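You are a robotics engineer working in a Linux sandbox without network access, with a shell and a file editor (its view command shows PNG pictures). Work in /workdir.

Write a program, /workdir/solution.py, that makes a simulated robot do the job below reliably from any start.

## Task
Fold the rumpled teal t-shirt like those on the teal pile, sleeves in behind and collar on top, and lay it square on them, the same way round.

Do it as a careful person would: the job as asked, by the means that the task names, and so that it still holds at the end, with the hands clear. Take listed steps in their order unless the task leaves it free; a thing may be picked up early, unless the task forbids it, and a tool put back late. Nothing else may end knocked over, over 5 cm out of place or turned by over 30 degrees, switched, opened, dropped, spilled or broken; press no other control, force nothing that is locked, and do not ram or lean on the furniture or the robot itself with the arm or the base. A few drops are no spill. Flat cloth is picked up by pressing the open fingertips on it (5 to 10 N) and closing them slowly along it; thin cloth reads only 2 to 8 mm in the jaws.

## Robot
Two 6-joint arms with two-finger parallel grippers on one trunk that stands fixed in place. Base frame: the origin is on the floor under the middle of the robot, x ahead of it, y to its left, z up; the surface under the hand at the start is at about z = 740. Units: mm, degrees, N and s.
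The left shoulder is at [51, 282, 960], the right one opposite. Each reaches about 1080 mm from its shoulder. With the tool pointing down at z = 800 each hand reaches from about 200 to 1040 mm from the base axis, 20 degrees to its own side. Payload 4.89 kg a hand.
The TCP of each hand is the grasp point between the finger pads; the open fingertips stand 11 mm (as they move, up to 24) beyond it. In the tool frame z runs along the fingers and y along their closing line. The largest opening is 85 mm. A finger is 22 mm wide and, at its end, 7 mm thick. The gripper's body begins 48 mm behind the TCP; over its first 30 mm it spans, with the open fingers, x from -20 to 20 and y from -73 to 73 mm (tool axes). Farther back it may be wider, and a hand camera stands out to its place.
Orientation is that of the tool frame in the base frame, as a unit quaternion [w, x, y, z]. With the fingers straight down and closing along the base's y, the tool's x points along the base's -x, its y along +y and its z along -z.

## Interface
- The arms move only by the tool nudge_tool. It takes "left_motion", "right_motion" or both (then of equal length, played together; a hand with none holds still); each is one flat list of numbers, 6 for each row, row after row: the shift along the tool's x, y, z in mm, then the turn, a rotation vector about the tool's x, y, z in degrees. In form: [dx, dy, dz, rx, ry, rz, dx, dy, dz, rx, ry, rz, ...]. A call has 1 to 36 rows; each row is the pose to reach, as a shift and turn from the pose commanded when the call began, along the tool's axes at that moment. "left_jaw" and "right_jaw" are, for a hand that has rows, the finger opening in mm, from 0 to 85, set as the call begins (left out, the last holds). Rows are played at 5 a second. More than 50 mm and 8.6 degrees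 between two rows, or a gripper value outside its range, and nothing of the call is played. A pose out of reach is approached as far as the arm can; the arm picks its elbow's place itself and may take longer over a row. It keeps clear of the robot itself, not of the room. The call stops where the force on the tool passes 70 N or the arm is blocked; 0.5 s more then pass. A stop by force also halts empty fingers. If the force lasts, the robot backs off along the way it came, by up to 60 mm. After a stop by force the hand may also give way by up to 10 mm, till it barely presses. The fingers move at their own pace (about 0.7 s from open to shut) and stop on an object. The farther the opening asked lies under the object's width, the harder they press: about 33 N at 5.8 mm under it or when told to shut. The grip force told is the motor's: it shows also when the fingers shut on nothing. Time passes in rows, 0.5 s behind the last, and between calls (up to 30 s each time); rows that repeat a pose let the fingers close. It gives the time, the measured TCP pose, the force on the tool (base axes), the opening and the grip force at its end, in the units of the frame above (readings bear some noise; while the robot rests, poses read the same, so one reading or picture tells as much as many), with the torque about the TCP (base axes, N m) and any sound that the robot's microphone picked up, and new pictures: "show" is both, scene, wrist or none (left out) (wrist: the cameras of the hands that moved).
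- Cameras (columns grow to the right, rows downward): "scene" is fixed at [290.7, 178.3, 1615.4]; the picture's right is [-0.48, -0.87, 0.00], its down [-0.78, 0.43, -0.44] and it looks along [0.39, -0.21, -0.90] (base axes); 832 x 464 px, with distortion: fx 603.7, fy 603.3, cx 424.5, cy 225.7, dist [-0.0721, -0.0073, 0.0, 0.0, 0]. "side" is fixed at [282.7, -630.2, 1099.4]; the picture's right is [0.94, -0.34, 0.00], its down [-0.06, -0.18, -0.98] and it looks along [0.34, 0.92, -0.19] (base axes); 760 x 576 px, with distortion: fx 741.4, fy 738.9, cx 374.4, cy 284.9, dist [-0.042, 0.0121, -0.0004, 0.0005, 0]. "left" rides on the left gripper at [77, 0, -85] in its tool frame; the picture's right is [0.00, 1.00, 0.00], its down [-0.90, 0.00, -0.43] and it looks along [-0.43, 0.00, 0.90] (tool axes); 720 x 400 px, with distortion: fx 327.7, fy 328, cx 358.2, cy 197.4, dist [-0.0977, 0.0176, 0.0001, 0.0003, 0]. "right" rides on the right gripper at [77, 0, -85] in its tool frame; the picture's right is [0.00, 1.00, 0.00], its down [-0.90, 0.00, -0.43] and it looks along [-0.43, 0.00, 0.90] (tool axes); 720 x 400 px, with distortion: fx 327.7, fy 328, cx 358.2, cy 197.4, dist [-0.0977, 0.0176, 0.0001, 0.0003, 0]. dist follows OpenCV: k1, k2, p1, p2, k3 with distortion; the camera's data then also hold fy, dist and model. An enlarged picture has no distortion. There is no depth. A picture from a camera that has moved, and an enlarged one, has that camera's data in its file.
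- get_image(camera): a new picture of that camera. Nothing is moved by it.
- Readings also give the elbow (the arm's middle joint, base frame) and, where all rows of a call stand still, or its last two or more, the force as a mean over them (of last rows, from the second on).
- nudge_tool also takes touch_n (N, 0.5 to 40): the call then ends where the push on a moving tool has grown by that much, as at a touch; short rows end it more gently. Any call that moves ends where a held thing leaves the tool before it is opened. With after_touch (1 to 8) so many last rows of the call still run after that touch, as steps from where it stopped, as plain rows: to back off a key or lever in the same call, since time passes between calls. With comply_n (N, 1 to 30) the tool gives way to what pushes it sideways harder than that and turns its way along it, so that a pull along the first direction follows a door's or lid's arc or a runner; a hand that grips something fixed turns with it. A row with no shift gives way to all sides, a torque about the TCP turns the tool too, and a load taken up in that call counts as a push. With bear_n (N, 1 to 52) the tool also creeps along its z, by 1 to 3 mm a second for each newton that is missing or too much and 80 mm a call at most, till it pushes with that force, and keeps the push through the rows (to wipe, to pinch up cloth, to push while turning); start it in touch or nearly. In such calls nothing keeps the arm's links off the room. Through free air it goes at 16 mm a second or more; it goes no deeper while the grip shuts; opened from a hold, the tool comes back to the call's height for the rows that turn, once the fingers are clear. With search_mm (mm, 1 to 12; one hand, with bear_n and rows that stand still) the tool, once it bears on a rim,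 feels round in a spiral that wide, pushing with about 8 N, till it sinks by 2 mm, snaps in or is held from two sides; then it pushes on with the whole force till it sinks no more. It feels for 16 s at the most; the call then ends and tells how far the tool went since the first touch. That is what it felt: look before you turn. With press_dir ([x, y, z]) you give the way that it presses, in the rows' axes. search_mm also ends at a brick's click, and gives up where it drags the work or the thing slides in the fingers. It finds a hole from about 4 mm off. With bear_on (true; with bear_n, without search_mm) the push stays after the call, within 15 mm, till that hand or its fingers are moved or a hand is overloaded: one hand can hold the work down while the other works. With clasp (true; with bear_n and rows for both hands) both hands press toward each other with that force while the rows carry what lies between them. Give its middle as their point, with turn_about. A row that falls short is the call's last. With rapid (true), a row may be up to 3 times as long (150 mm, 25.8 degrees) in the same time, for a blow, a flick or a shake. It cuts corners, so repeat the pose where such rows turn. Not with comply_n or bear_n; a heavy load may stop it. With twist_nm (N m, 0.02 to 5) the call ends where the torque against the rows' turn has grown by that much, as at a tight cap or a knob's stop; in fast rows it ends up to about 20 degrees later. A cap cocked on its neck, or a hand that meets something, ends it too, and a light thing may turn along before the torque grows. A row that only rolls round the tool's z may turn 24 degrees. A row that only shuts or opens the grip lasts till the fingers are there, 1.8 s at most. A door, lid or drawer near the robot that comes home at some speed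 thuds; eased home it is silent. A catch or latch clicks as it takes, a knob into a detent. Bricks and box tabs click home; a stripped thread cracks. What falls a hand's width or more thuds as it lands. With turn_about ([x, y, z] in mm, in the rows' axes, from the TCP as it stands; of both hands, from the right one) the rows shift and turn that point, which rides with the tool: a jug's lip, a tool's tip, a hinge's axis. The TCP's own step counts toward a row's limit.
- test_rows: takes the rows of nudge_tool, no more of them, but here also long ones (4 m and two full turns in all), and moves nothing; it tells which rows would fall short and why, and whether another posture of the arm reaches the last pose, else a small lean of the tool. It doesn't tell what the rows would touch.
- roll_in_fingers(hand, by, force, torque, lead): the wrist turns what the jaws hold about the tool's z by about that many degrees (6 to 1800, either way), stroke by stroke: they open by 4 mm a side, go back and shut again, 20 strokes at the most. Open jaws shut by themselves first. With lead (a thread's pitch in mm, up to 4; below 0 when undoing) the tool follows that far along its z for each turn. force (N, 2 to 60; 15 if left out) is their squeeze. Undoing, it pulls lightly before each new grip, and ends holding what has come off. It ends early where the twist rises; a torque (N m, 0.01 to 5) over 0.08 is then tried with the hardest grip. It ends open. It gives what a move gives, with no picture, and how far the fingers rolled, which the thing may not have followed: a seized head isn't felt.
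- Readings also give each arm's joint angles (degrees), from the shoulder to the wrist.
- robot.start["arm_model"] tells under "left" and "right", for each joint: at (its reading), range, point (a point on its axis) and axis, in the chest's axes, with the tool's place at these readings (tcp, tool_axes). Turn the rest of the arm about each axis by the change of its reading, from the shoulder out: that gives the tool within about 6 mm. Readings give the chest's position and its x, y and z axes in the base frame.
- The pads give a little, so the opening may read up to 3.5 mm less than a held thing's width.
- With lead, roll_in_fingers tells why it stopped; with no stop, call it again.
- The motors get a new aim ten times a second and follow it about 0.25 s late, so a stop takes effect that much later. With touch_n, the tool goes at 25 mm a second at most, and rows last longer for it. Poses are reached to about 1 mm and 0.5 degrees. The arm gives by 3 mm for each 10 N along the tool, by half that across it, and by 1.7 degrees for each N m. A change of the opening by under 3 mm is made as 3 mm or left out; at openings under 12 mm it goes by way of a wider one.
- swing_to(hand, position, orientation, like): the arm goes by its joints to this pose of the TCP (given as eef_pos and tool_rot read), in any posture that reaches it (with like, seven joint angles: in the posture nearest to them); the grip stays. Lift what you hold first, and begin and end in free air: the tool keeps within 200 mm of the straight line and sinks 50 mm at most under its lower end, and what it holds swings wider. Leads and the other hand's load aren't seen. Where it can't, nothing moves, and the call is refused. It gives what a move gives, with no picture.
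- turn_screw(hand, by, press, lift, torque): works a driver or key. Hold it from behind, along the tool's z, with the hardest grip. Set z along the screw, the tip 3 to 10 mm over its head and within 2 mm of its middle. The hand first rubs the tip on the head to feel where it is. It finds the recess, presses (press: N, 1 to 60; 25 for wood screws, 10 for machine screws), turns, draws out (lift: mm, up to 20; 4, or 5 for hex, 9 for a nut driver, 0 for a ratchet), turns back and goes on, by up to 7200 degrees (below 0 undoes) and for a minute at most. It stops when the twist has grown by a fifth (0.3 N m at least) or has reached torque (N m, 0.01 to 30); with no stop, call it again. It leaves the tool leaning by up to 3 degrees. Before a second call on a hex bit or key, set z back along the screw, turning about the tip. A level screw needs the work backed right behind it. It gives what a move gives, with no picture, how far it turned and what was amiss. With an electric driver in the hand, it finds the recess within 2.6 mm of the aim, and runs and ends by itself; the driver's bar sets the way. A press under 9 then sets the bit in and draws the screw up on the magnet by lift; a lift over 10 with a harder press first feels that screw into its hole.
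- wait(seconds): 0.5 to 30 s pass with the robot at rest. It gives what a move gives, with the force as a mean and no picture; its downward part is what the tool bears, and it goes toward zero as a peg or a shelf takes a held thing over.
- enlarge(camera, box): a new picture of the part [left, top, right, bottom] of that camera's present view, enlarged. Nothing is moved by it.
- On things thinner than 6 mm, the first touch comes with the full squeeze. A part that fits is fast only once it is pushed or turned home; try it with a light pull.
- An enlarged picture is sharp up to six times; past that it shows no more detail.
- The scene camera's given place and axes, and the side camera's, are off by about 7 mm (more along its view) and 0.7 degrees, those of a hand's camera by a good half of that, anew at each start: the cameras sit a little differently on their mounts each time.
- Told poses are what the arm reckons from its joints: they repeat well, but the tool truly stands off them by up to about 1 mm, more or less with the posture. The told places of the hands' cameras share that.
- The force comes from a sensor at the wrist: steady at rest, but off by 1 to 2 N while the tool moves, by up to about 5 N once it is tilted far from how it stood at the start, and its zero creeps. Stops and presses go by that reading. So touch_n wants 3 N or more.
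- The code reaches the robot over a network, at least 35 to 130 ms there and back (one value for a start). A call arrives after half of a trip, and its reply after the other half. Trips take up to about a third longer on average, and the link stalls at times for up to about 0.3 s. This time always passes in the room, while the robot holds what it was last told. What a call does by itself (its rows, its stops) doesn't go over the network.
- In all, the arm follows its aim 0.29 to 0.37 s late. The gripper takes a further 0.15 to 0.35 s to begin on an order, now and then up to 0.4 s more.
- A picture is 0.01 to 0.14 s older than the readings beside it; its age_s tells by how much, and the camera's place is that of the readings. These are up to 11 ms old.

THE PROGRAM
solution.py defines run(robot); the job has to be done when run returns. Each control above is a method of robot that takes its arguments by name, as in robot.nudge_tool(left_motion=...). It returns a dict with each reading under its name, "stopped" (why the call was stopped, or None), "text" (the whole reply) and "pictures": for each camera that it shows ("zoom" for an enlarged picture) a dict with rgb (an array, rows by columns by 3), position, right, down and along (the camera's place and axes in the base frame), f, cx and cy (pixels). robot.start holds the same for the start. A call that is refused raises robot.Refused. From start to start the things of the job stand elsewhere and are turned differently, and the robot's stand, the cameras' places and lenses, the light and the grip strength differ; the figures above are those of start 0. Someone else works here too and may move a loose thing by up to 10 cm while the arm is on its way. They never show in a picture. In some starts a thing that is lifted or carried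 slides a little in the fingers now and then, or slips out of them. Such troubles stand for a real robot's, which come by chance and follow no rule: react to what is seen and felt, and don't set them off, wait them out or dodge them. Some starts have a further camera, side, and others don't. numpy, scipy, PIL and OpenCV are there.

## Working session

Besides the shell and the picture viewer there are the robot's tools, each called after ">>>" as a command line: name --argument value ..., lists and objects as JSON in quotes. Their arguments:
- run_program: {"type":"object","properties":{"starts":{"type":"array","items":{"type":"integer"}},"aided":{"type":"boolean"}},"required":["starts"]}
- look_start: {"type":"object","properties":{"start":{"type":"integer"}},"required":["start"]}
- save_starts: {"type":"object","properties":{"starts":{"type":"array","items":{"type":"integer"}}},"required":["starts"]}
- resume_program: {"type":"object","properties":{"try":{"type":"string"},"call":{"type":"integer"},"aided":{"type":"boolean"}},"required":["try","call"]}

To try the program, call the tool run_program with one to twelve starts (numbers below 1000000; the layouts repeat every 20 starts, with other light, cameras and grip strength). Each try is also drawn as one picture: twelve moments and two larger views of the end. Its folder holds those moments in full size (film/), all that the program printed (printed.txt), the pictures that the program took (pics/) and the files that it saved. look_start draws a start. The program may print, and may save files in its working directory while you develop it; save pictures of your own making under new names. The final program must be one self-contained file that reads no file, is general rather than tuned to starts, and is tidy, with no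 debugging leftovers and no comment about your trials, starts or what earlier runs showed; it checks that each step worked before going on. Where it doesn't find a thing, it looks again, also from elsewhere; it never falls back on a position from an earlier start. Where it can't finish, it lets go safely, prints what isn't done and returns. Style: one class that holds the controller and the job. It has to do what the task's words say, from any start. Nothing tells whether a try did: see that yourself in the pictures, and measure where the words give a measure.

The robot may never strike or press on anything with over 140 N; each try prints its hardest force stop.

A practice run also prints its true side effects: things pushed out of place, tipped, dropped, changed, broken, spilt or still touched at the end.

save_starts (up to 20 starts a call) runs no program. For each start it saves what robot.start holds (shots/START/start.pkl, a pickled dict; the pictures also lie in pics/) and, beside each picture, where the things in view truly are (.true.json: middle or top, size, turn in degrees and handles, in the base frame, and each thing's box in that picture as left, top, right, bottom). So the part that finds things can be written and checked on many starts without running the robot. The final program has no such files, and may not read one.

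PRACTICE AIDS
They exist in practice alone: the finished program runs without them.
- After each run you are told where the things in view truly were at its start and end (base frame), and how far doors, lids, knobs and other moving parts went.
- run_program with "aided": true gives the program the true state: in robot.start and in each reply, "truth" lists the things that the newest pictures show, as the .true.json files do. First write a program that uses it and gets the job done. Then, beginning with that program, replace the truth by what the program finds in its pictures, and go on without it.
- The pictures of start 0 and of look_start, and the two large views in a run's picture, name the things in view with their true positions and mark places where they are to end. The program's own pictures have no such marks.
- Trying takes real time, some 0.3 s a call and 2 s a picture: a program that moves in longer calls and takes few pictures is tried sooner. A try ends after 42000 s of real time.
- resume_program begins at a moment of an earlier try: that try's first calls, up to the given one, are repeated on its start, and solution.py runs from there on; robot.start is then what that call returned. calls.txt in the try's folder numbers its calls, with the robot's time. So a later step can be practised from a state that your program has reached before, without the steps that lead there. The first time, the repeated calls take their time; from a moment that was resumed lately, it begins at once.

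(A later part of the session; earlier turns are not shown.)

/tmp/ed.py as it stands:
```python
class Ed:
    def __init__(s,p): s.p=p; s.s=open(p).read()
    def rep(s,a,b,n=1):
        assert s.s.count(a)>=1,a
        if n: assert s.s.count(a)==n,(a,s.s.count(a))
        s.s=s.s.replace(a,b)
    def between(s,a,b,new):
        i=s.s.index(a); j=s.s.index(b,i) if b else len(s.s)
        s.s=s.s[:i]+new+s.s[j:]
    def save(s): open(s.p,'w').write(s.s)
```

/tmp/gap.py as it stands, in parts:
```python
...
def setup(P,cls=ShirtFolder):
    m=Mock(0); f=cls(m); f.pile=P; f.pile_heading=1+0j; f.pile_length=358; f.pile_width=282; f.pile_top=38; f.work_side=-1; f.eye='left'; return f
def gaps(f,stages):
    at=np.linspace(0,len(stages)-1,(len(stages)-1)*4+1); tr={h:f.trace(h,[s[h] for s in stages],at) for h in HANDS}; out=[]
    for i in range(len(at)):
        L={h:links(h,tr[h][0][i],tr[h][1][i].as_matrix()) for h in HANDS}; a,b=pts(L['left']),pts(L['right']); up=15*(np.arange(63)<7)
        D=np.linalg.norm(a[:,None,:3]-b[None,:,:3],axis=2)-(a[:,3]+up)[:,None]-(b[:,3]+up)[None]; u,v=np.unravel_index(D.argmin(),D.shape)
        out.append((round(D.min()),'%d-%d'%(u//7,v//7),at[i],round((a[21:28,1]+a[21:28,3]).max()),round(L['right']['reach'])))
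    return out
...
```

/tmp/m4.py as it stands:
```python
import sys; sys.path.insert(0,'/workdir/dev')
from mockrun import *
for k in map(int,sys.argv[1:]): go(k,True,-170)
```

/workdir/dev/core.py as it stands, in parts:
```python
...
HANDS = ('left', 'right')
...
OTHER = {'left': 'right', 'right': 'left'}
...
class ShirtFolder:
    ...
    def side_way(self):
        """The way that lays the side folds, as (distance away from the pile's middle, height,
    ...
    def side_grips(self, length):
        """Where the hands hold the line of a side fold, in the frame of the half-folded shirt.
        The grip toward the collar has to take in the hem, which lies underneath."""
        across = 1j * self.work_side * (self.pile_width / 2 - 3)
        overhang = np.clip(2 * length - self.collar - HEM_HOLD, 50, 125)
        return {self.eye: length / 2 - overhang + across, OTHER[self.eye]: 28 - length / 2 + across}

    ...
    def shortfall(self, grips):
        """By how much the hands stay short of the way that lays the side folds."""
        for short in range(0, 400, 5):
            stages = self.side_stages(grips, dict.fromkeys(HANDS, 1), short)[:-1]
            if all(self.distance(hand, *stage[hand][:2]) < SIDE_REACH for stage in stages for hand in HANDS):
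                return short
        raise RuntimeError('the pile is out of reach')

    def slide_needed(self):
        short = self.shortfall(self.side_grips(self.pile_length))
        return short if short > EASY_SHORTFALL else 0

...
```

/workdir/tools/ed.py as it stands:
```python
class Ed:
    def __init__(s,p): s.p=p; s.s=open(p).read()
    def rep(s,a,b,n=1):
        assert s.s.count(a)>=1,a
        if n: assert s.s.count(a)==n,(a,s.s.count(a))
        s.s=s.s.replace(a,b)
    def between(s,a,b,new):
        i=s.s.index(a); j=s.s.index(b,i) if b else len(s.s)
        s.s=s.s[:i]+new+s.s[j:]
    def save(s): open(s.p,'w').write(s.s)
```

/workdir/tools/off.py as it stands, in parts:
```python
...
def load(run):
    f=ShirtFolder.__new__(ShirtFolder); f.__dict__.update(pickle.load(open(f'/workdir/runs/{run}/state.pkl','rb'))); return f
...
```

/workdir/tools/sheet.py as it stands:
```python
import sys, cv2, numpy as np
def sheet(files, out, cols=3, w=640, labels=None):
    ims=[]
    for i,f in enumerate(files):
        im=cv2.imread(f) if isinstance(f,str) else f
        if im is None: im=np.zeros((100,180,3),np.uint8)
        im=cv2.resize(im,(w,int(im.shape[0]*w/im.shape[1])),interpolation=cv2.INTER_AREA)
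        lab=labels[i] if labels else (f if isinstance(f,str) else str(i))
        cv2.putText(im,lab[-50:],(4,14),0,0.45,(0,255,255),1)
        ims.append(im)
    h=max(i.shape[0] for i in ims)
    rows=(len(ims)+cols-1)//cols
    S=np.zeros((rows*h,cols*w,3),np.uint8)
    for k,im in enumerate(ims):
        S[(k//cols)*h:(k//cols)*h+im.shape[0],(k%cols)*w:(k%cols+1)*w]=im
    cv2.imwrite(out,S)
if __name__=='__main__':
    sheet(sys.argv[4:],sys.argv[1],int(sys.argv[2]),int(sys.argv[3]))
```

```bash
cd /workdir; cat > /tmp/gap2.py <<'E'
import sys; sys.path.insert(0,'/tmp')
from gap import *
class G(ShirtFolder):
    def side_stages(s,*a):
        st=super().side_stages(*a)
        for x,(ra,la,ll) in zip(st,s.X):
            r=x['right']; x['right']=(*r[:3],1j*r[3].imag+ra); l=x['left']; x['left']=(*l[:3],l[3]+la+1j*ll)
        return st
F=[]
for k in (0,2,4,10,17,6,1):
    P=PILES[k][0]; f=setup(P); sl=f.slide_needed()
    for L,c in ((345,235),(380,260)):
        f=setup(P-1j*sl,G); f.collar=c; f.X=[(14,0,0)]*7; g=f.side_grips(L); F.append((k,P,f,g,f.shortfall(g)))
def ev(X,show=False):
    out=[]
    for k,P,f,g,sh in F:
        f.X=X; A=gaps(f,f.side_stages(g,dict.fromkeys(HANDS,1),sh)); m=min(A); out.append('%d:%d(%s@%.1f)'%(k,*m[:3]))
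    print(X,'\n  ',*out)
for ra in (14,7,0,-7): ev([(ra,0,0)]*7)
ev([(0,0,0)]*5+[(7,0,0),(10,0,0)])
ev([(0,-8,0)]*7)
E
python3 /tmp/gap2.py
```

```text
[(14, 0, 0), (14, 0, 0), (14, 0, 0), (14, 0, 0), (14, 0, 0), (14, 0, 0), (14, 0, 0)] 
   0:62(0-7@1.0) 0:80(0-7@0.8) 2:33(0-3@4.0) 2:25(0-3@4.0) 4:71(0-7@1.0) 4:76(0-7@1.0) 10:94(2-5@5.0) 10:86(0-4@2.8) 17:65(0-4@2.2) 17:68(0-7@1.5) 6:40(0-7@1.2) 6:33(0-7@1.0) 1:21(0-7@0.2) 1:32(0-7@0.2)
[(7, 0, 0), (7, 0, 0), (7, 0, 0), (7, 0, 0), (7, 0, 0), (7, 0, 0), (7, 0, 0)] 
   0:67(0-7@1.0) 0:70(3-4@6.0) 2:51(0-7@1.2) 2:47(0-3@4.0) 4:78(0-7@1.0) 4:71(3-5@5.2) 10:78(3-4@6.0) 10:68(3-4@6.0) 17:76(3-4@6.0) 17:66(3-4@6.0) 6:43(0-7@1.2) 6:39(0-7@1.0) 1:26(0-7@0.5) 1:38(0-7@0.2)
[(0, 0, 0), (0, 0, 0), (0, 0, 0), (0, 0, 0), (0, 0, 0), (0, 0, 0), (0, 0, 0)] 
   0:52(3-4@5.8) 0:43(3-4@5.8) 2:56(3-4@5.5) 2:47(3-4@5.5) 4:54(3-4@5.5) 4:45(3-4@5.5) 10:50(3-4@6.0) 10:41(3-4@5.8) 17:48(3-4@6.0) 17:39(3-4@5.8) 6:48(3-4@5.8) 6:38(3-4@5.8) 1:33(0-7@0.5) 1:37(3-4@5.8)
[(-7, 0, 0), (-7, 0, 0), (-7, 0, 0), (-7, 0, 0), (-7, 0, 0), (-7, 0, 0), (-7, 0, 0)] 
   0:25(3-4@6.0) 0:16(3-4@6.0) 2:30(3-4@5.5) 2:22(3-4@5.5) 4:27(3-4@6.0) 4:18(3-4@6.0) 10:23(3-4@6.0) 10:14(3-4@6.0) 17:21(3-4@6.0) 17:11(3-4@6.0) 6:20(3-4@6.0) 6:11(3-4@5.8) 1:19(3-4@5.8) 1:9(3-4@6.0)
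[(0, 0, 0), (0, 0, 0), (0, 0, 0), (0, 0, 0), (0, 0, 0), (7, 0, 0), (10, 0, 0)] 
   0:73(0-7@1.0) 0:71(3-5@4.8) 2:61(0-7@1.2) 2:60(0-7@1.2) 4:80(3-5@4.8) 4:71(3-5@4.8) 10:80(3-5@4.8) 10:71(3-5@4.8) 17:78(3-5@4.8) 17:69(3-5@4.8) 6:49(0-7@1.2) 6:46(0-7@1.0) 1:33(0-7@0.5) 1:45(0-7@0.2)
[(0, -8, 0), (0, -8, 0), (0, -8, 0), (0, -8, 0), (0, -8, 0), (0, -8, 0), (0, -8, 0)] 
   0:23(0-7@1.2) 0:44(0-7@1.0) 2:37(0-7@1.0) 2:38(0-7@1.2) 4:55(0-7@1.2) 4:61(0-7@1.2) 10:60(3-4@6.0) 10:76(3-4@5.8) 17:83(3-4@6.0) 17:74(0-7@1.5) 6:47(0-7@1.5) 6:35(0-7@1.2) 1:-12(0-7@0.8) 1:4(0-7@0.5)
```

```bash
cd /workdir; python3 - <<'E'
import sys; sys.path.insert(0,'tools')
from ed import Ed
e=Ed('dev/core.py')
e.between("    def side_way(self):","    def side_grips",'''    def side_way(self):
        """The way that lays the side folds, as (distance away from the pile's middle, height,
        lag of the hand at the fold end, lean of the hand at the collar end and of that hand).
        Leans count away and, in their imaginary part, toward the collar. The one hand lags,
        since the stiff fold hangs out ahead of its leaning fingers."""
        half = self.pile_width / 2
        return ((-125, 515, 45, -35 + 5j, 45), (-40, 455, 35, -15 + 5j, 45), (half - 58, 370, 38, 12, 45),
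                (half - 26, 325, 58, 20, 45), (half - 26, 240, 52, 20, 45), (10, 135, 18, 30, 40 + 7j),
                (21 - half, 42, 0, 35, 35 + 10j))

''')
e.between("        way = self.side_way()\n","    def shortfall",'''        way = self.side_way()
        near, far = self.eye, OTHER[self.eye]
        span = abs(grips[near] - grips[far])
        stages = []
        for index, (across, height, lag, *leans) in enumerate(way):
            across -= short if index < len(way) - 1 else 0
            place = self.pile + self.pile_heading * (grips[near].real + 4) + self.away * across
            behind = self.pile_heading * np.sqrt(span ** 2 - lag ** 2) + self.away * lag
            stages.append({hand: (place, self.pile_top + height, facings[hand], lean.real * self.away + lean.imag * self.pile_heading)
                           for hand, place, lean in zip((near, far), (place, place - behind), leans)})
        return stages

''')
e.save()
E
python3 /tmp/gap.py;  python3 /tmp/m4.py 0 2 4 10 17 14 13 6 3 1 16 | grep -v lies; python3 - <<'E'
import sys; sys.path.insert(0,'/workdir/tools')
from sheet import sheet
import glob
L=sorted(glob.glob('/workdir/shots/12/pics/*.png')); sheet(L,'/workdir/view/a.png',2,800,L)
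import json; print([(t['name'],t.get('centre')) for t in json.load(open('/workdir/shots/12/pics/000_scene.true.json'))['things']])
E
```

```text
0 (650+386j) slide 0 short 0 345 gap (80, '3-5', np.float64(4.75)) wall 206 reach 785
0 (650+386j) slide 0 short 0 380 gap (71, '3-5', np.float64(4.75)) wall 205 reach 776
2 (450+386j) slide 0 short 0 345 gap (69, '0-7', np.float64(1.5)) wall 195 reach 701
2 (450+386j) slide 0 short 0 380 gap (61, '0-7', np.float64(4.5)) wall 193 reach 696
4 (550+386j) slide 0 short 0 345 gap (80, '3-5', np.float64(4.75)) wall 201 reach 738
4 (550+386j) slide 0 short 0 380 gap (71, '3-5', np.float64(4.75)) wall 200 reach 731
10 (800+386j) slide 0 short 0 345 gap (80, '3-5', np.float64(4.75)) wall 210 reach 805
10 (800+386j) slide 0 short 0 380 gap (71, '3-5', np.float64(4.75)) wall 209 reach 795
17 (750+436j) slide 0 short 15 345 gap (78, '3-5', np.float64(4.75)) wall 188 reach 805
17 (750+436j) slide 0 short 5 380 gap (69, '3-5', np.float64(4.75)) wall 195 reach 803
14 (800+436j) slide 40 short 5 345 gap (81, '3-5', np.float64(5.0)) wall 164 reach 809
14 (800+436j) slide 40 short 0 380 gap (71, '3-5', np.float64(4.75)) wall 167 reach 803
13 (750+486j) slide 60 short 5 345 gap (78, '3-5', np.float64(4.75)) wall 138 reach 805
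13 (750+486j) slide 60 short 0 380 gap (69, '3-5', np.float64(4.75)) wall 141 reach 799
6 (700+536j) slide 80 short 5 345 gap (61, '0-7', np.float64(1.0)) wall 111 reach 803
6 (700+536j) slide 80 short 0 380 gap (67, '3-5', np.float64(4.75)) wall 114 reach 799
3 (750+586j) slide 160 short 5 345 gap (78, '3-5', np.float64(4.75)) wall 38 reach 805
3 (750+586j) slide 160 short 0 380 gap (69, '3-5', np.float64(4.75)) wall 41 reach 799
1 (600+736j) slide 235 short 0 345 gap (59, '0-7', np.float64(0.25)) wall -56 reach 802
1 (600+736j) slide 235 short 0 380 gap (66, '3-5', np.float64(4.5)) wall -58 reach 795
0 (650+386j) 167 0 tail (234-238j) 45 lay1 (-118-446j) 0 half (42-382j) 75 room -32 26
   warn half arms7-0 (9,-182,-502,377,176,-598,377) pile arms3-5 (9,32,30,194,-153,5,194)
2 (450+386j) 165 0 tail (322-270j) 45 lay1 (-110-446j) 0 half (130-382j) 75 room -68 26
   warn pile arms3-5 (10,33,31,194,-152,6,194)
4 (550+386j) 166 0 tail (238-254j) 45 lay1 (-114-446j) 0 half (94-430j) 55 room 2 37
   warn pile arms3-5 (11,32,30,194,-151,5,194)
10 (800+386j) 165 0 tail (228-238j) 35 lay1 (-156-446j) 0 half (-76-382j) 75 room -152 26
   warn pile left wall (6,33,100,388,-146,53,388) pile arms3-5 (11,33,0,166,-152,-17,166)
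17 (750+436j) 165 0 tail (230-224j) 45 lay1 (-106-448j) 0 half (-42-432j) 75 room -118 75
   warn pile arms3-5 (11,34,-5,170,-154,-22,170)
14 (800+436j) 183 -2 tail (212-224j) 45 lay1 (-156-448j) 0 half (-76-432j) 75 room -152 31 slide -45  slide 43 
   warn pile arms3-5 (12,32,-44,166,-153,-61,166) pile arms3-4 (6,32,-165,81,-153,-165,80)
13 (750+486j) 184 -2 tail (246-242j) 45 lay1 (-122-450j) 0 half (-42-482j) 75 room -104 66 slide -60  slide 58 
   warn pile arms3-5 (13,32,-23,198,-151,-49,198) pile arms3-4 (7,32,-180,80,-154,-180,81)
6 (700+536j) 185 -1 tail (248-244j) 45 lay1 (-72-452j) 0 half (8-516j) 75 room -48 76 slide -85  slide 82 
   warn pile arms3-5 (15,33,-81,166,-153,-99,166) pile arms3-4 (9,33,-189,90,-152,-193,90)
3 (750+586j) 186 -3 tail (246-246j) 45 lay1 (-138-438j) 0 half (-42-550j) 85 room -138 41 slide -160  slide 157 
   warn half arms5-0 (14,-244,-726,301,126,-759,301) half arms4-0 (10,-240,-689,272,129,-721,272) pile arms3-5 (13,33,-160,168,-154,-175,168) pile arms3-4 (6,32,-280,80,-155,-278,80)
1 (600+736j) 190 -2 tail (236-252j) 45 lay1 (-116-444j) 0 half (-4-572j) 85 room -98 -10 slide -235  slide 233 
   warn pile arms7-5 (8,138,-555,82,122,-735,12) pile arms3-5 (23,33,-199,202,-144,-226,202) pile arms3-4 (17,33,-341,90,-147,-343,90)
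16 (700+436j) 165 0 tail (248-240j) 45 lay1 (-104-448j) 0 half (8-432j) 75 room -68 76
   warn pile arms3-5 (15,32,30,194,-151,5,194) pile arms3-4 (9,32,-109,90,-153,-111,90)
[('teal t-shirt', [530.0, -482.0, 779.0])]
```

View /workdir/view/a.png

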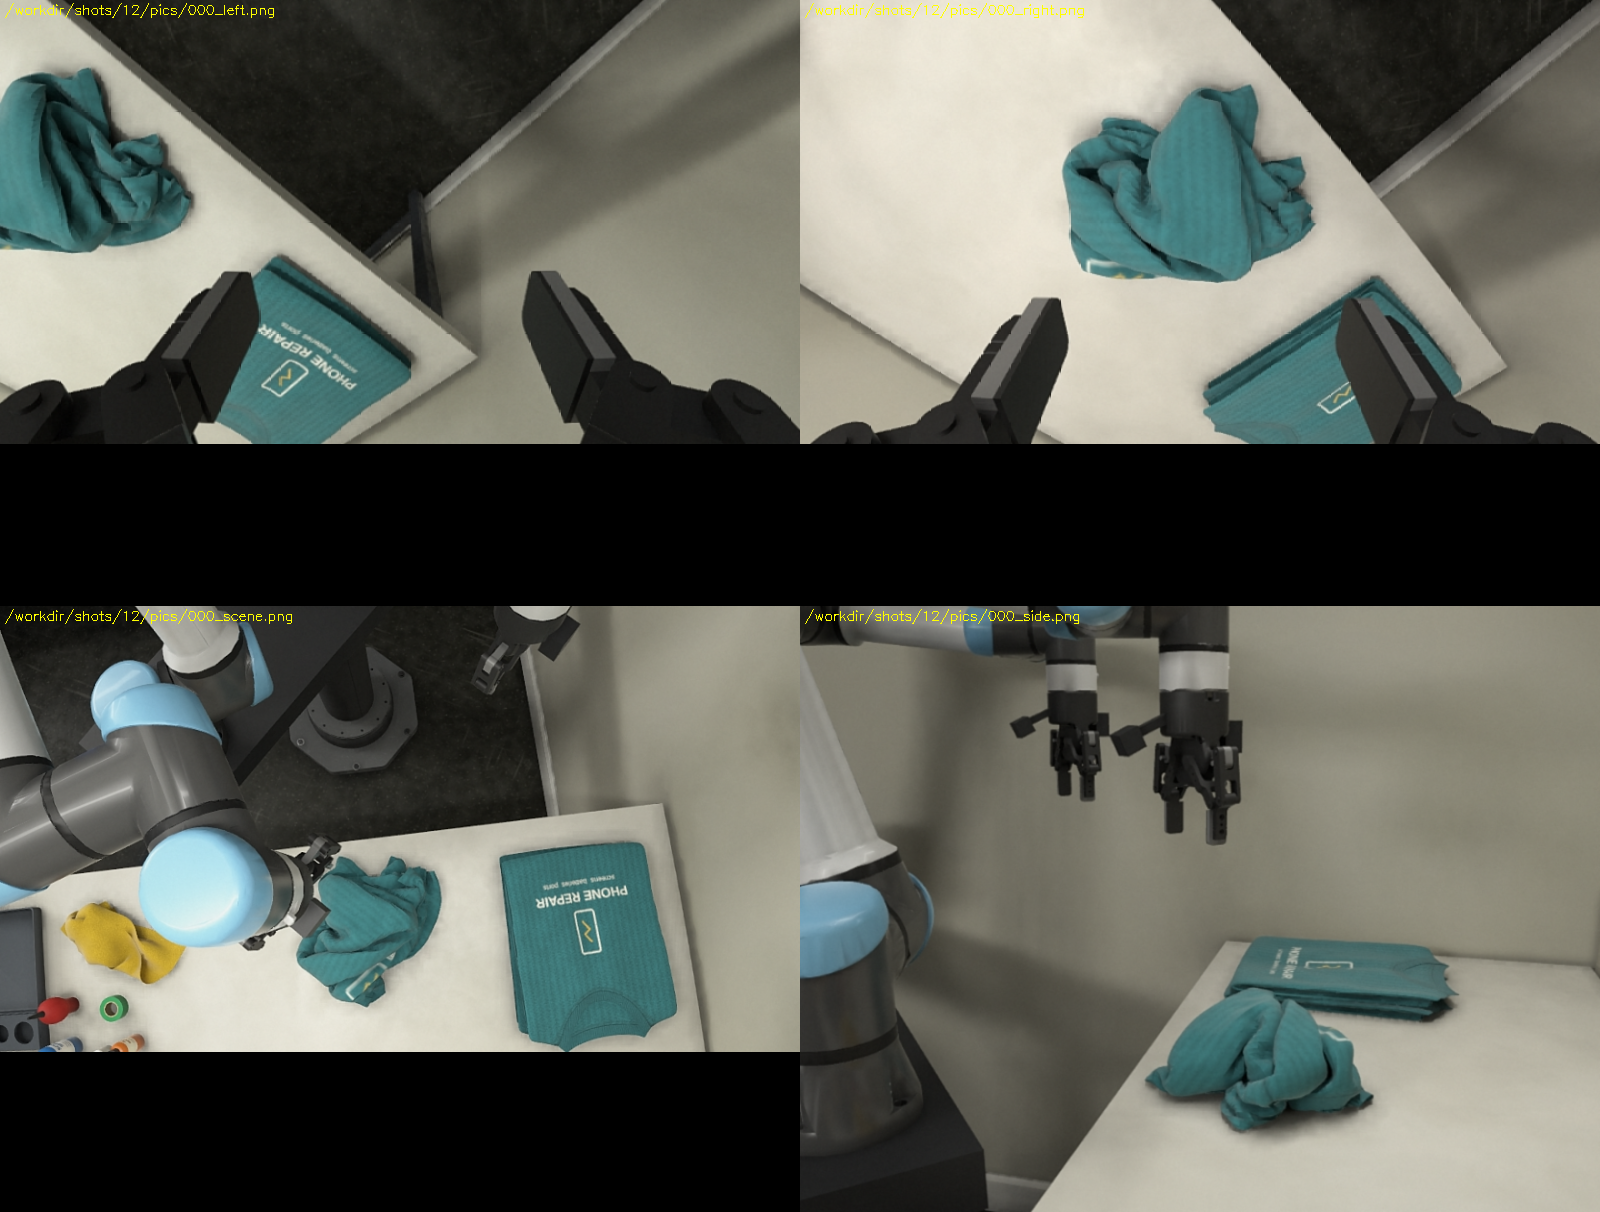

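```bash
cd /workdir; ls; ls dev tools; wc -l dev/core.py; cat solution.py
```

```text
dev
pics
runs
shots
solution.py
start0
tools
view
dev:
__pycache__
batch1.py
batch2.py
batch3.py
batch4.py
batch5.py
batch6.py
core.py
core_b2.py
core_b3.py
core_b4.py
core_b5.py
core_b6.py
lib0.py
mock.py
mock0.py
mockrun.py
replay.py
wrap.py
wrap_b4.py

tools:
boxes.py
ed.py
ends.py
extent.py
finals.py
folds.py
geo.py
halves.py
hang.py
hangs.py
hem.py
lays.py
lg.py
m3.py
maps.py
off.py
regrips.py
sheet.py
tails.py
taut.py
top.py
vs.py
1079 dev/core.py
import sys
sys.path.insert(0,'/workdir/dev')
from batch6 import run
```

```bash
cd /workdir; sed -n 1,420p dev/core.py
```

```text
"""Folds a rumpled t-shirt like those on a pile and lays it on them.

The hands go from corner to corner of the shirt, stretching it and laying it out, until
its shoulders lie flat. It is folded in half by the shoulders, lifted along one side fold
and laid on the pile so that both sides turn in behind.

Places on the table are complex numbers, x + iy in the base frame, and headings are
unit complex numbers. Heights count from the table top. A hand's stop is a tuple
(place, height, facing, lean): its camera looks along facing, its jaws close across
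that, and its fingers lean from the plumb line toward lean by abs(lean) degrees.
"""
import cv2
import numpy as np
from scipy import ndimage
from scipy.spatial.transform import Rotation

HANDS = ('left', 'right')
SIDE = {'left': 1, 'right': -1}
OTHER = {'left': 'right', 'right': 'left'}

# The arms.
ROW_TIME = 0.2
TOOL_LENGTH, WRIST_OFFSET, WRIST_LINK = 242, 134, 100
STRETCH_LIMIT = 792
REACH = 1055
ROLL_LIMIT = 160
FINGERS_DOWN = Rotation.from_euler('y', 180, degrees=True)
PINCH_FORCE = 8
GIVE = 0.3                      # mm for each newton along the tool

# The pictures.
PIXEL = 2                       # mm, in views from above
CAMERA = (77, 0, -85)           # in the tool frame
FINGER_ROW = 234                # the fingers fill a hand's picture below this row
VIEW_MIDDLE = 13                # degrees from the tool's axis to the middle of the rest

# The shirt; its shoulder line is given as (across, along) from the print's lettering.
SHOULDER_LINE = ((0, 226), (78, 242), (120, 228), (160, 211), (200, 186))
SHOULDER_GRIP = (120, 196)      # least and greatest distance from the middle line
COLLAR = (205, 262)             # least and greatest distance from the lettering
GRIP_TO_COLLAR, GRIP_TO_HEM = 49, 616
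HEM_HOLD = 376                  # from the lettering to where a pinch still takes in the hem
FOUR_PLIES = 6.4                # in the jaws
HEM_SPAN = 515                  # grips that lie nearer together may be those of the hem
OPENING = 40

# The ways on which one hand trails the shirt, as (distance along the heading, height),
# the second for a shirt that hangs short, and about where its other end then lies.
TRAIL, LOW_TRAIL, TAIL = ((-620, 830), (0, 480)), ((-560, 560), (0, 170)), -470
# The ways on which two hands lay it out, from where its lower end comes to lie.
LAY = ((-70, 560), (250, 280), (360, 150))
LONG_LAY = ((-70, 720), (320, 330), (400, 150))

WORK_DEPTH = 410                # the work stays this near the pile's middle, along its heading
PINCH_ROOM = 70                 # free table round a hand that reaches down
CAMERA_ROOM = 60                # and so much more on the side of its camera
SIDE_REACH = 1070               # from a shoulder, for a hand that leans across the pile
EASY_SHORTFALL = 20             # a pile that is farther out of reach is drawn nearer
LONG_SLIDE = 120                # and past this, little room is left beside it
LAST_ATTEMPT, LAST_STEP = 400, 620      # s


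def unit(vector):
    return np.exp(1j * np.angle(vector))


def turn(degrees):
    return np.exp(1j * np.radians(degrees))


def tool_axes(yaw, lean):
    """The orientation of a hand that is turned by yaw degrees and then leant."""
    return (Rotation.from_rotvec(np.stack([lean.imag, -lean.real, 0 * yaw], -1), degrees=True)
            * Rotation.from_rotvec(np.stack([0 * yaw, 0 * yaw, yaw], -1), degrees=True) * FINGERS_DOWN)


def toward(direction, wanted):
    """A direction or its opposite, whichever lies nearer to the one wanted."""
    return direction if (wanted / direction).real >= 0 else -direction


def rectangle(back, front, half_width):
    """Points round a rectangle that lies along the real axis."""
    return np.array([along + 1j * across for along in np.linspace(back, front, 4)
                     for across in np.linspace(-half_width, half_width, 4)])


def grid(origin, heading, half_length, half_width):
    """The places of a view's pixels; its rows follow each other along the heading."""
    along = np.arange(-half_length, half_length + 1, PIXEL)
    across = np.arange(-half_width, half_width + 1, PIXEL)
    return origin + heading * (along[:, None] + 1j * across)


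def disc(diameter):
    size = 2 * int(diameter / PIXEL / 2) + 1
    return cv2.getStructuringElement(cv2.MORPH_ELLIPSE, (size, size))


def morph(mask, operation, diameter):
    return cv2.morphologyEx(mask.astype(np.uint8), operation, disc(diameter)) > 0


def patches(mask, least_area):
    """The connected parts of a mask, the largest first."""
    labels, _ = ndimage.label(mask)
    areas = np.bincount(labels.ravel())[1:] * PIXEL ** 2
    return [labels == index + 1 for index in np.argsort(-areas) if areas[index] >= least_area]


class ShirtFolder:
    """The controller of both arms, and the job."""

    def __init__(self, robot):
        self.robot = robot
        self.reading = robot.start
        self.shoulder = {hand: complex(*robot.start['arm_model'][hand]['point'][0][:2]) for hand in HANDS}
        self.shoulder_z = robot.start['chest position'][2]
        self.table = 740.0
        self.floor_plan = grid(700, 1, 600, 1100)
        self.clearance = None
        self.work_side = None
        self.work_middle = 0j
        self.eye = None
        self.eye_error = 0
        self.pile = None
        self.pile_home = None
        self.pile_heading = None
        self.pile_length = None
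        self.pile_width = None
        self.pile_top = 40.0
        self.pile_print = None
        self.stamp = None
        self.shirt = None
        self.collar = max(COLLAR)
        self.grips = []
        self.crosswise = False
        self.setbacks = 0

    @property
    def away(self):
        """The direction across the pile, away from the free table."""
        return -1j * self.work_side * self.pile_heading

    # ------------------------------------------------------------------ arms

    def stop_of(self, hand):
        """The stop at which a hand stands."""
        x, y, z = self.reading[hand + '_eef_pos']
        axes = self.axes_of(hand)
        fingers = axes.apply([0, 0, 1])
        lean = np.degrees(np.arccos(np.clip(-fingers[2], -1, 1))) * unit(complex(*fingers[:2]))
        upright = Rotation.from_rotvec([-lean.imag, lean.real, 0], degrees=True) * axes
        return complex(x, y), z - self.table, complex(*upright.apply([-1, 0, 0])[:2]), lean

    def axes_of(self, hand):
        return Rotation.from_quat(np.roll(self.reading[hand + '_tool_rot'], -1))

    def stretch(self, hand, place, height, lean):
        """How far from its shoulder the forearm has to end."""
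        tilt = np.radians(abs(lean))
        level, down = np.sin(tilt) * unit(lean), np.cos(tilt)
        wrist = place - TOOL_LENGTH * level - self.shoulder[hand]
        rise = self.table + height + TOOL_LENGTH * down - self.shoulder_z
        out = np.sqrt(np.maximum(abs(wrist) ** 2 - WRIST_OFFSET ** 2, 1))
        ahead = (level / unit(wrist / (out - 1j * SIDE[hand] * WRIST_OFFSET))).real
        link = WRIST_LINK / np.hypot(ahead, down)
        return np.hypot(out - link * down, rise - link * ahead)

    def outward(self, hand, place):
        return unit(place - self.shoulder[hand])

    def trace(self, hand, stops, at):
        """Positions and orientations along stops; the hand leans outward where it must."""
        keys = []
        for place, height, facing, lean in stops:
            outward = self.outward(hand, place)
            roll = np.clip(np.angle(facing / outward, deg=True), -ROLL_LIMIT, ROLL_LIMIT)
            keys.append((place, height, np.angle(outward, deg=True) + roll, lean))
        place, height, yaw, lean = (np.interp(at, np.arange(len(keys)), column) for column in zip(*keys))
        leans = lean[:, None] + np.arange(100) * self.outward(hand, place)[:, None]
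        stretch = self.stretch(hand, place[:, None], height[:, None], leans)
        lean = leans[np.arange(len(at)), np.maximum(stretch, STRETCH_LIMIT).argmin(1)]
        return np.c_[place.real, place.imag, self.table + height], tool_axes(yaw, lean)

    def rows_to(self, hand, positions, axes):
        undo = self.axes_of(hand).inv()
        return np.c_[undo.apply(positions - self.reading[hand + '_eef_pos']), (undo * axes).as_rotvec(degrees=True)]

    def send(self, rows, jaws=None, **options):
        """Plays rows. A lost grip or a blocked arm is a RuntimeError."""
        for hand, motion in rows.items():
            options[hand + '_motion'] = np.round(motion, 2).ravel().tolist()
        for hand, opening in (jaws or {}).items():
            options[hand + '_jaw'] = opening
        try:
            self.reading = self.robot.nudge_tool(**options)
        except self.robot.Refused as refusal:
            raise RuntimeError(refusal) from refusal
        if self.reading['stopped'] and 'touch_n' not in options:
            raise RuntimeError(self.reading['stopped'])
        return {hand: dict(picture, rgb=picture['rgb'][:FINGER_ROW])
                for hand, picture in (self.reading.get('pictures') or {}).items()}

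    def move(self, *stages, speed=550, ramp=0.0, rest=0, **options):
        """Takes the hands through stages, each a dict of stops, and returns any pictures."""
        stops = {hand: [self.stop_of(hand)] for hand in HANDS if any(hand in stage for stage in stages)}
        for stage in stages:
            for hand, way in stops.items():
                way.append(stage.get(hand, way[-1]))
        fine = np.linspace(0, len(stages), 16 * len(stages) + 1)
        seconds = np.full(len(fine) - 1, 1e-4)
        for hand, way in stops.items():
            positions, axes = self.trace(hand, way, fine)
            turned = np.degrees((axes[:-1].inv() * axes[1:]).magnitude())
            seconds = np.max([seconds, np.linalg.norm(np.diff(positions, axis=0), axis=1) / speed, turned / 90], 0)
        clock = np.r_[0, np.cumsum(seconds)]
        pace = np.ones(int(np.ceil(clock[-1] / ROW_TIME)))
        pace = np.convolve(pace, np.ones(1 + round(ramp / ROW_TIME)))
        at = np.interp(np.cumsum(np.r_[pace, np.zeros(rest)]) / pace.sum() * clock[-1], clock, fine)
        while len(at):
            aims = {hand: self.trace(hand, way, at[:36]) for hand, way in stops.items()}
            pictures = self.send({hand: self.rows_to(hand, *aim) for hand, aim in aims.items()}, rapid=True, **options)
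            # A row that falls short ends the call; the way goes on from there if little is missing.
            missing = np.max([np.linalg.norm(aim[0] - self.reading[hand + '_eef_pos'], axis=1) for hand, aim in aims.items()], 0)
            if self.reading['stopped'] or missing.min() > 35:
                break
            at = at[len(missing) if missing[-1] < missing.min() + 5 else missing.argmin() + 1:]
        for hand, way in stops.items():
            place, height = self.stop_of(hand)[:2]
            if np.hypot(abs(place - way[-1][0]), height - way[-1][1]) > 35:
                raise RuntimeError(f'the {hand} hand fell short')
        return pictures

    def shift(self, shifts, stay=0, **options):
        """Shifts hands by (across the table, up) from where they were told to be."""
        rows = {}
        for hand, (level, up) in shifts.items():
            row = np.r_[self.axes_of(hand).inv().apply([level.real, level.imag, up]), 0, 0, 0]
            rows[hand] = [row] * (1 + stay)
        return self.send(rows, **options)

    def push(self, hand):
        return self.reading[hand + '_contact_force'][2]

    def parking(self, hand):
        aside = max(360, SIDE[hand] * self.work_middle.imag + 400)
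        return complex(390, SIDE[hand] * aside), 420, 1, 0

    def nearer_hand(self, place):
        return min(HANDS, key=lambda hand: abs(place - self.shoulder[hand]))

    def feel_height(self, place, guess):
        """The height of a surface, by a light touch of the shut fingers."""
        hand = self.nearer_hand(place)
        facing = self.outward(hand, place)
        self.move({hand: (place, 200, facing, 0), OTHER[hand]: self.parking(OTHER[hand])},
                  {hand: (place, guess + 65, facing, 0)}, jaws={hand: 0})
        down = self.axes_of(hand).inv().apply([0, 0, -2.4])
        self.send({hand: [np.r_[down * step, 0, 0, 0] for step in range(1, 37)]}, touch_n=4)
        if not self.reading['stopped']:
            raise RuntimeError('no surface was felt where one was seen')
        _, height, _, lean = self.stop_of(hand)
        self.move({hand: (place, 200, facing, 0)})
        return height - self.tip_depth(0, lean)

    @staticmethod
    def tip_depth(opening, lean):
        """How far the fingertips end below the grasp point."""
        tilt = np.radians(abs(lean))
        return np.interp(opening, (20, 40, 60, 85), (24, 22.6, 18.8, 11)) * np.cos(tilt) + 11 * np.sin(tilt)

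    def pinch_stop(self, hand, place, facing, opening, level):
        """The stop with both fingertips on a level, which leans only about their line."""
        outward = self.outward(hand, place)
        for facing in (facing, unit(toward(facing, outward) + outward), outward):
            leans = np.arange(0, 36, 2) * toward(facing, outward)
            fits = self.stretch(hand, place, level + 25, leans) < STRETCH_LIMIT - 4
            if fits.any():
                lean = leans[fits.argmax()]
                return place, level + self.tip_depth(opening, lean), facing, lean
        raise RuntimeError('the shirt lies out of reach')

    def pinch(self, grips, opening=OPENING, level=0):
        """Presses open fingertips on the cloth at each (place, facing) and shuts them."""
        stops = {hand: self.pinch_stop(hand, *grip, opening, level) for hand, grip in grips.items()}
        self.move({hand: (place, height + 70, facing, lean) for hand, (place, height, facing, lean) in stops.items()},
                  jaws=dict.fromkeys(stops, opening))
        unloaded = {hand: self.push(hand) for hand in stops}
        self.move(stops, speed=200, ramp=0.2)
        for _ in range(3):
            missing = {hand: PINCH_FORCE - (self.push(hand) - unloaded[hand]) for hand in stops}
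            shifts = {hand: (0, -GIVE * lack) for hand, lack in missing.items() if not -8 < lack < 3.5}
            if not shifts:
                break
            self.shift(shifts)
        shifts = dict.fromkeys(stops, (0, 0))
        if len(stops) == 2:
            # Jaws that shut along the line between the hands would stretch the cloth.
            for hand, (place, _, facing, _) in stops.items():
                inward = unit(stops[OTHER[hand]][0] - place)
                if abs((inward / facing).imag) > 0.7:
                    shifts[hand] = (inward * opening * 0.3, 0)
        self.shift(shifts, stay=int(any(level for level, _ in shifts.values())), jaws=dict.fromkeys(stops, 0))
        self.grips = [hand for hand in self.grips if hand not in stops] + list(stops)

    def holders(self):
        """The hands that hold cloth, the older grip first."""
        return [hand for hand in self.grips if self.reading[hand + '_grip_width'] > 0.3]

    def check_grip(self, *hands):
        for hand in hands:
            if hand not in self.holders():
                raise RuntimeError(f'the {hand} hand holds no cloth')

    def release(self, *hands, opening=45):
        """Opens the jaws and draws the fingers back along their own length."""
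        self.grips = [hand for hand in self.grips if hand not in hands]
        self.send({hand: [[0] * 6, [0, 0, -25, 0, 0, 0], [0, 0, -70, 0, 0, 0]] for hand in hands},
                  jaws=dict.fromkeys(hands, opening))

    def hoist(self, goal, via=0.5):
        """Stages that lift two hands to their goal, turning the line between them."""
        start = {hand: self.stop_of(hand) for hand in HANDS}
        middles, spans, angles = [], [], []
        for stops in (start, goal):
            line = stops['left'][0] - stops['right'][0]
            middles.append(stops['right'][0] + line / 2)
            spans.append(np.hypot(abs(line), stops['left'][1] - stops['right'][1]))
            angles.append(np.angle(line / 1j, deg=True))
        stages = []
        for part in np.linspace(0, 1, 9)[1:]:
            risen = min(1, part / via * (2 - part / via)) if part < via else 1
            moved = part ** 2 * (3 - 2 * part)
            middle, span, angle = (pair[0] + (pair[1] - pair[0]) * moved for pair in (middles, spans, angles))
            heights = {hand: start[hand][1] + (goal[hand][1] - start[hand][1]) * risen for hand in HANDS}
            half = np.sqrt(span ** 2 - (heights['left'] - heights['right']) ** 2) / 2
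            stage = {}
            for hand in HANDS:
                rolls = [np.angle(stops[hand][2] / self.outward(hand, stops[hand][0]), deg=True) for stops in (start, goal)]
                place = middle + SIDE[hand] * half * 1j * turn(angle)
                facing = self.outward(hand, place) * turn(rolls[0] + (rolls[1] - rolls[0]) * moved)
                stage[hand] = (place, heights[hand], facing, start[hand][3] + (goal[hand][3] - start[hand][3]) * moved)
            stages.append(stage)
        return [*map(self.drawn_in, stages[:-1]), goal]

    def drawn_in(self, stage):
        """A stage of two hands, shifted toward the robot till both can reach it."""
        farther = max(HANDS, key=lambda hand: self.distance(hand, *stage[hand][:2]))
        excess = max(self.distance(farther, *stage[farther][:2]) - REACH, 0)
        back = 1.15 * excess * self.outward(farther, stage[farther][0])
        return {hand: (place - back, *rest) for hand, (place, *rest) in stage.items()}

    def held_span(self):
        return np.linalg.norm(np.subtract(self.reading['left_eef_pos'], self.reading['right_eef_pos']))

    def tension(self):
        """How hard the cloth draws the hands together."""
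        line = np.subtract(self.reading['left_eef_pos'], self.reading['right_eef_pos']) / self.held_span()
        return np.subtract(self.reading['right_contact_force'], self.reading['left_contact_force']) @ line / 2

    def distance(self, hand, place, height):
        return np.hypot(abs(place - self.shoulder[hand]), self.table + height - self.shoulder_z)

    def overreach(self, hand, place, height):
        """By how much a place is too far for a hand, or too near the robot."""
        radius = abs(place - self.shoulder[hand])
        far = self.distance(hand, place, height) - 1010 if height else radius - 890
        return np.max([far, 330 - np.minimum(radius, place.real), self.overshoot(place)], 0)

    def overshoot(self, place):
        """By how much a hand at a place would be too far back on the table."""
        return np.maximum(((place - self.pile) / self.pile_heading).real + 40 - WORK_DEPTH, 0)

    # ---------------------------------------------------------------- seeing

    def vantage(self, hand, target, height, facing=None):
        """The stop from which a hand's camera, at that height, sees a target most steeply."""
        outward = self.outward(hand, target)
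        facing = outward if facing is None else facing
        for lean in np.arange(0, 43, 3) * outward:
            axes = tool_axes(np.angle(facing, deg=True), lean)
            sight = axes.apply([-np.tan(np.radians(VIEW_MIDDLE)), 0, 1])
            x, y, above = sight * height / sight[2] - axes.apply(CAMERA)
            stop = target + complex(x, y), above, facing, lean
            if self.stretch(hand, stop[0], above, lean) < STRETCH_LIMIT:
                break
        return stop

    def look(self, target, facing=None, height=620):
        """A picture from above, by the hand nearest the pile, with both hands empty."""
        stop = self.vantage(self.eye, target, height, facing)
        self.move({self.eye: stop, OTHER[self.eye]: self.parking(OTHER[self.eye])}, rest=2)
        picture = self.robot.get_image(camera=self.eye)['pictures'][self.eye]
        error = self.eye_error * stop[2]
        position = np.subtract(picture['position'], [error.real, error.imag, 0])
        return [dict(picture, position=position, rgb=picture['rgb'][:FINGER_ROW])]

    def top_view(self, pictures, places, height):
        """The colours at places of a level plane, from the steepest picture; black if unseen."""
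        view = np.zeros(places.shape + (3,), np.float32)
        steepest = np.zeros(places.shape, np.float32)
        for picture in pictures:
            rays = (np.dstack([places.real, places.imag, np.full(places.shape, self.table + height)])
                    - picture['position']).astype(np.float32)
            depth = np.maximum(rays @ np.float32(picture['along']), 1)
            x, y = rays @ np.float32(picture['right']) / depth, rays @ np.float32(picture['down']) / depth
            square = np.minimum(x * x + y * y, 3)
            lens = 1 + picture['dist'][0] * square + picture['dist'][1] * square ** 2
            column = picture['f'] * x * lens + picture['cx']
            row = picture['fy'] * y * lens + picture['cy']
            steepness = -rays[..., 2] / np.linalg.norm(rays, axis=2)
            rows, columns, _ = picture['rgb'].shape
            better = (column > 1) & (column < columns - 2) & (row > 1) & (row < rows - 2) & (steepness > steepest)
            colours = cv2.GaussianBlur(picture['rgb'], (0, 0), 0.7)
            view[better] = cv2.remap(colours, np.float32(column), np.float32(row), cv2.INTER_LINEAR)[better]
            steepest[better] = steepness[better]
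        return view

    @staticmethod
```

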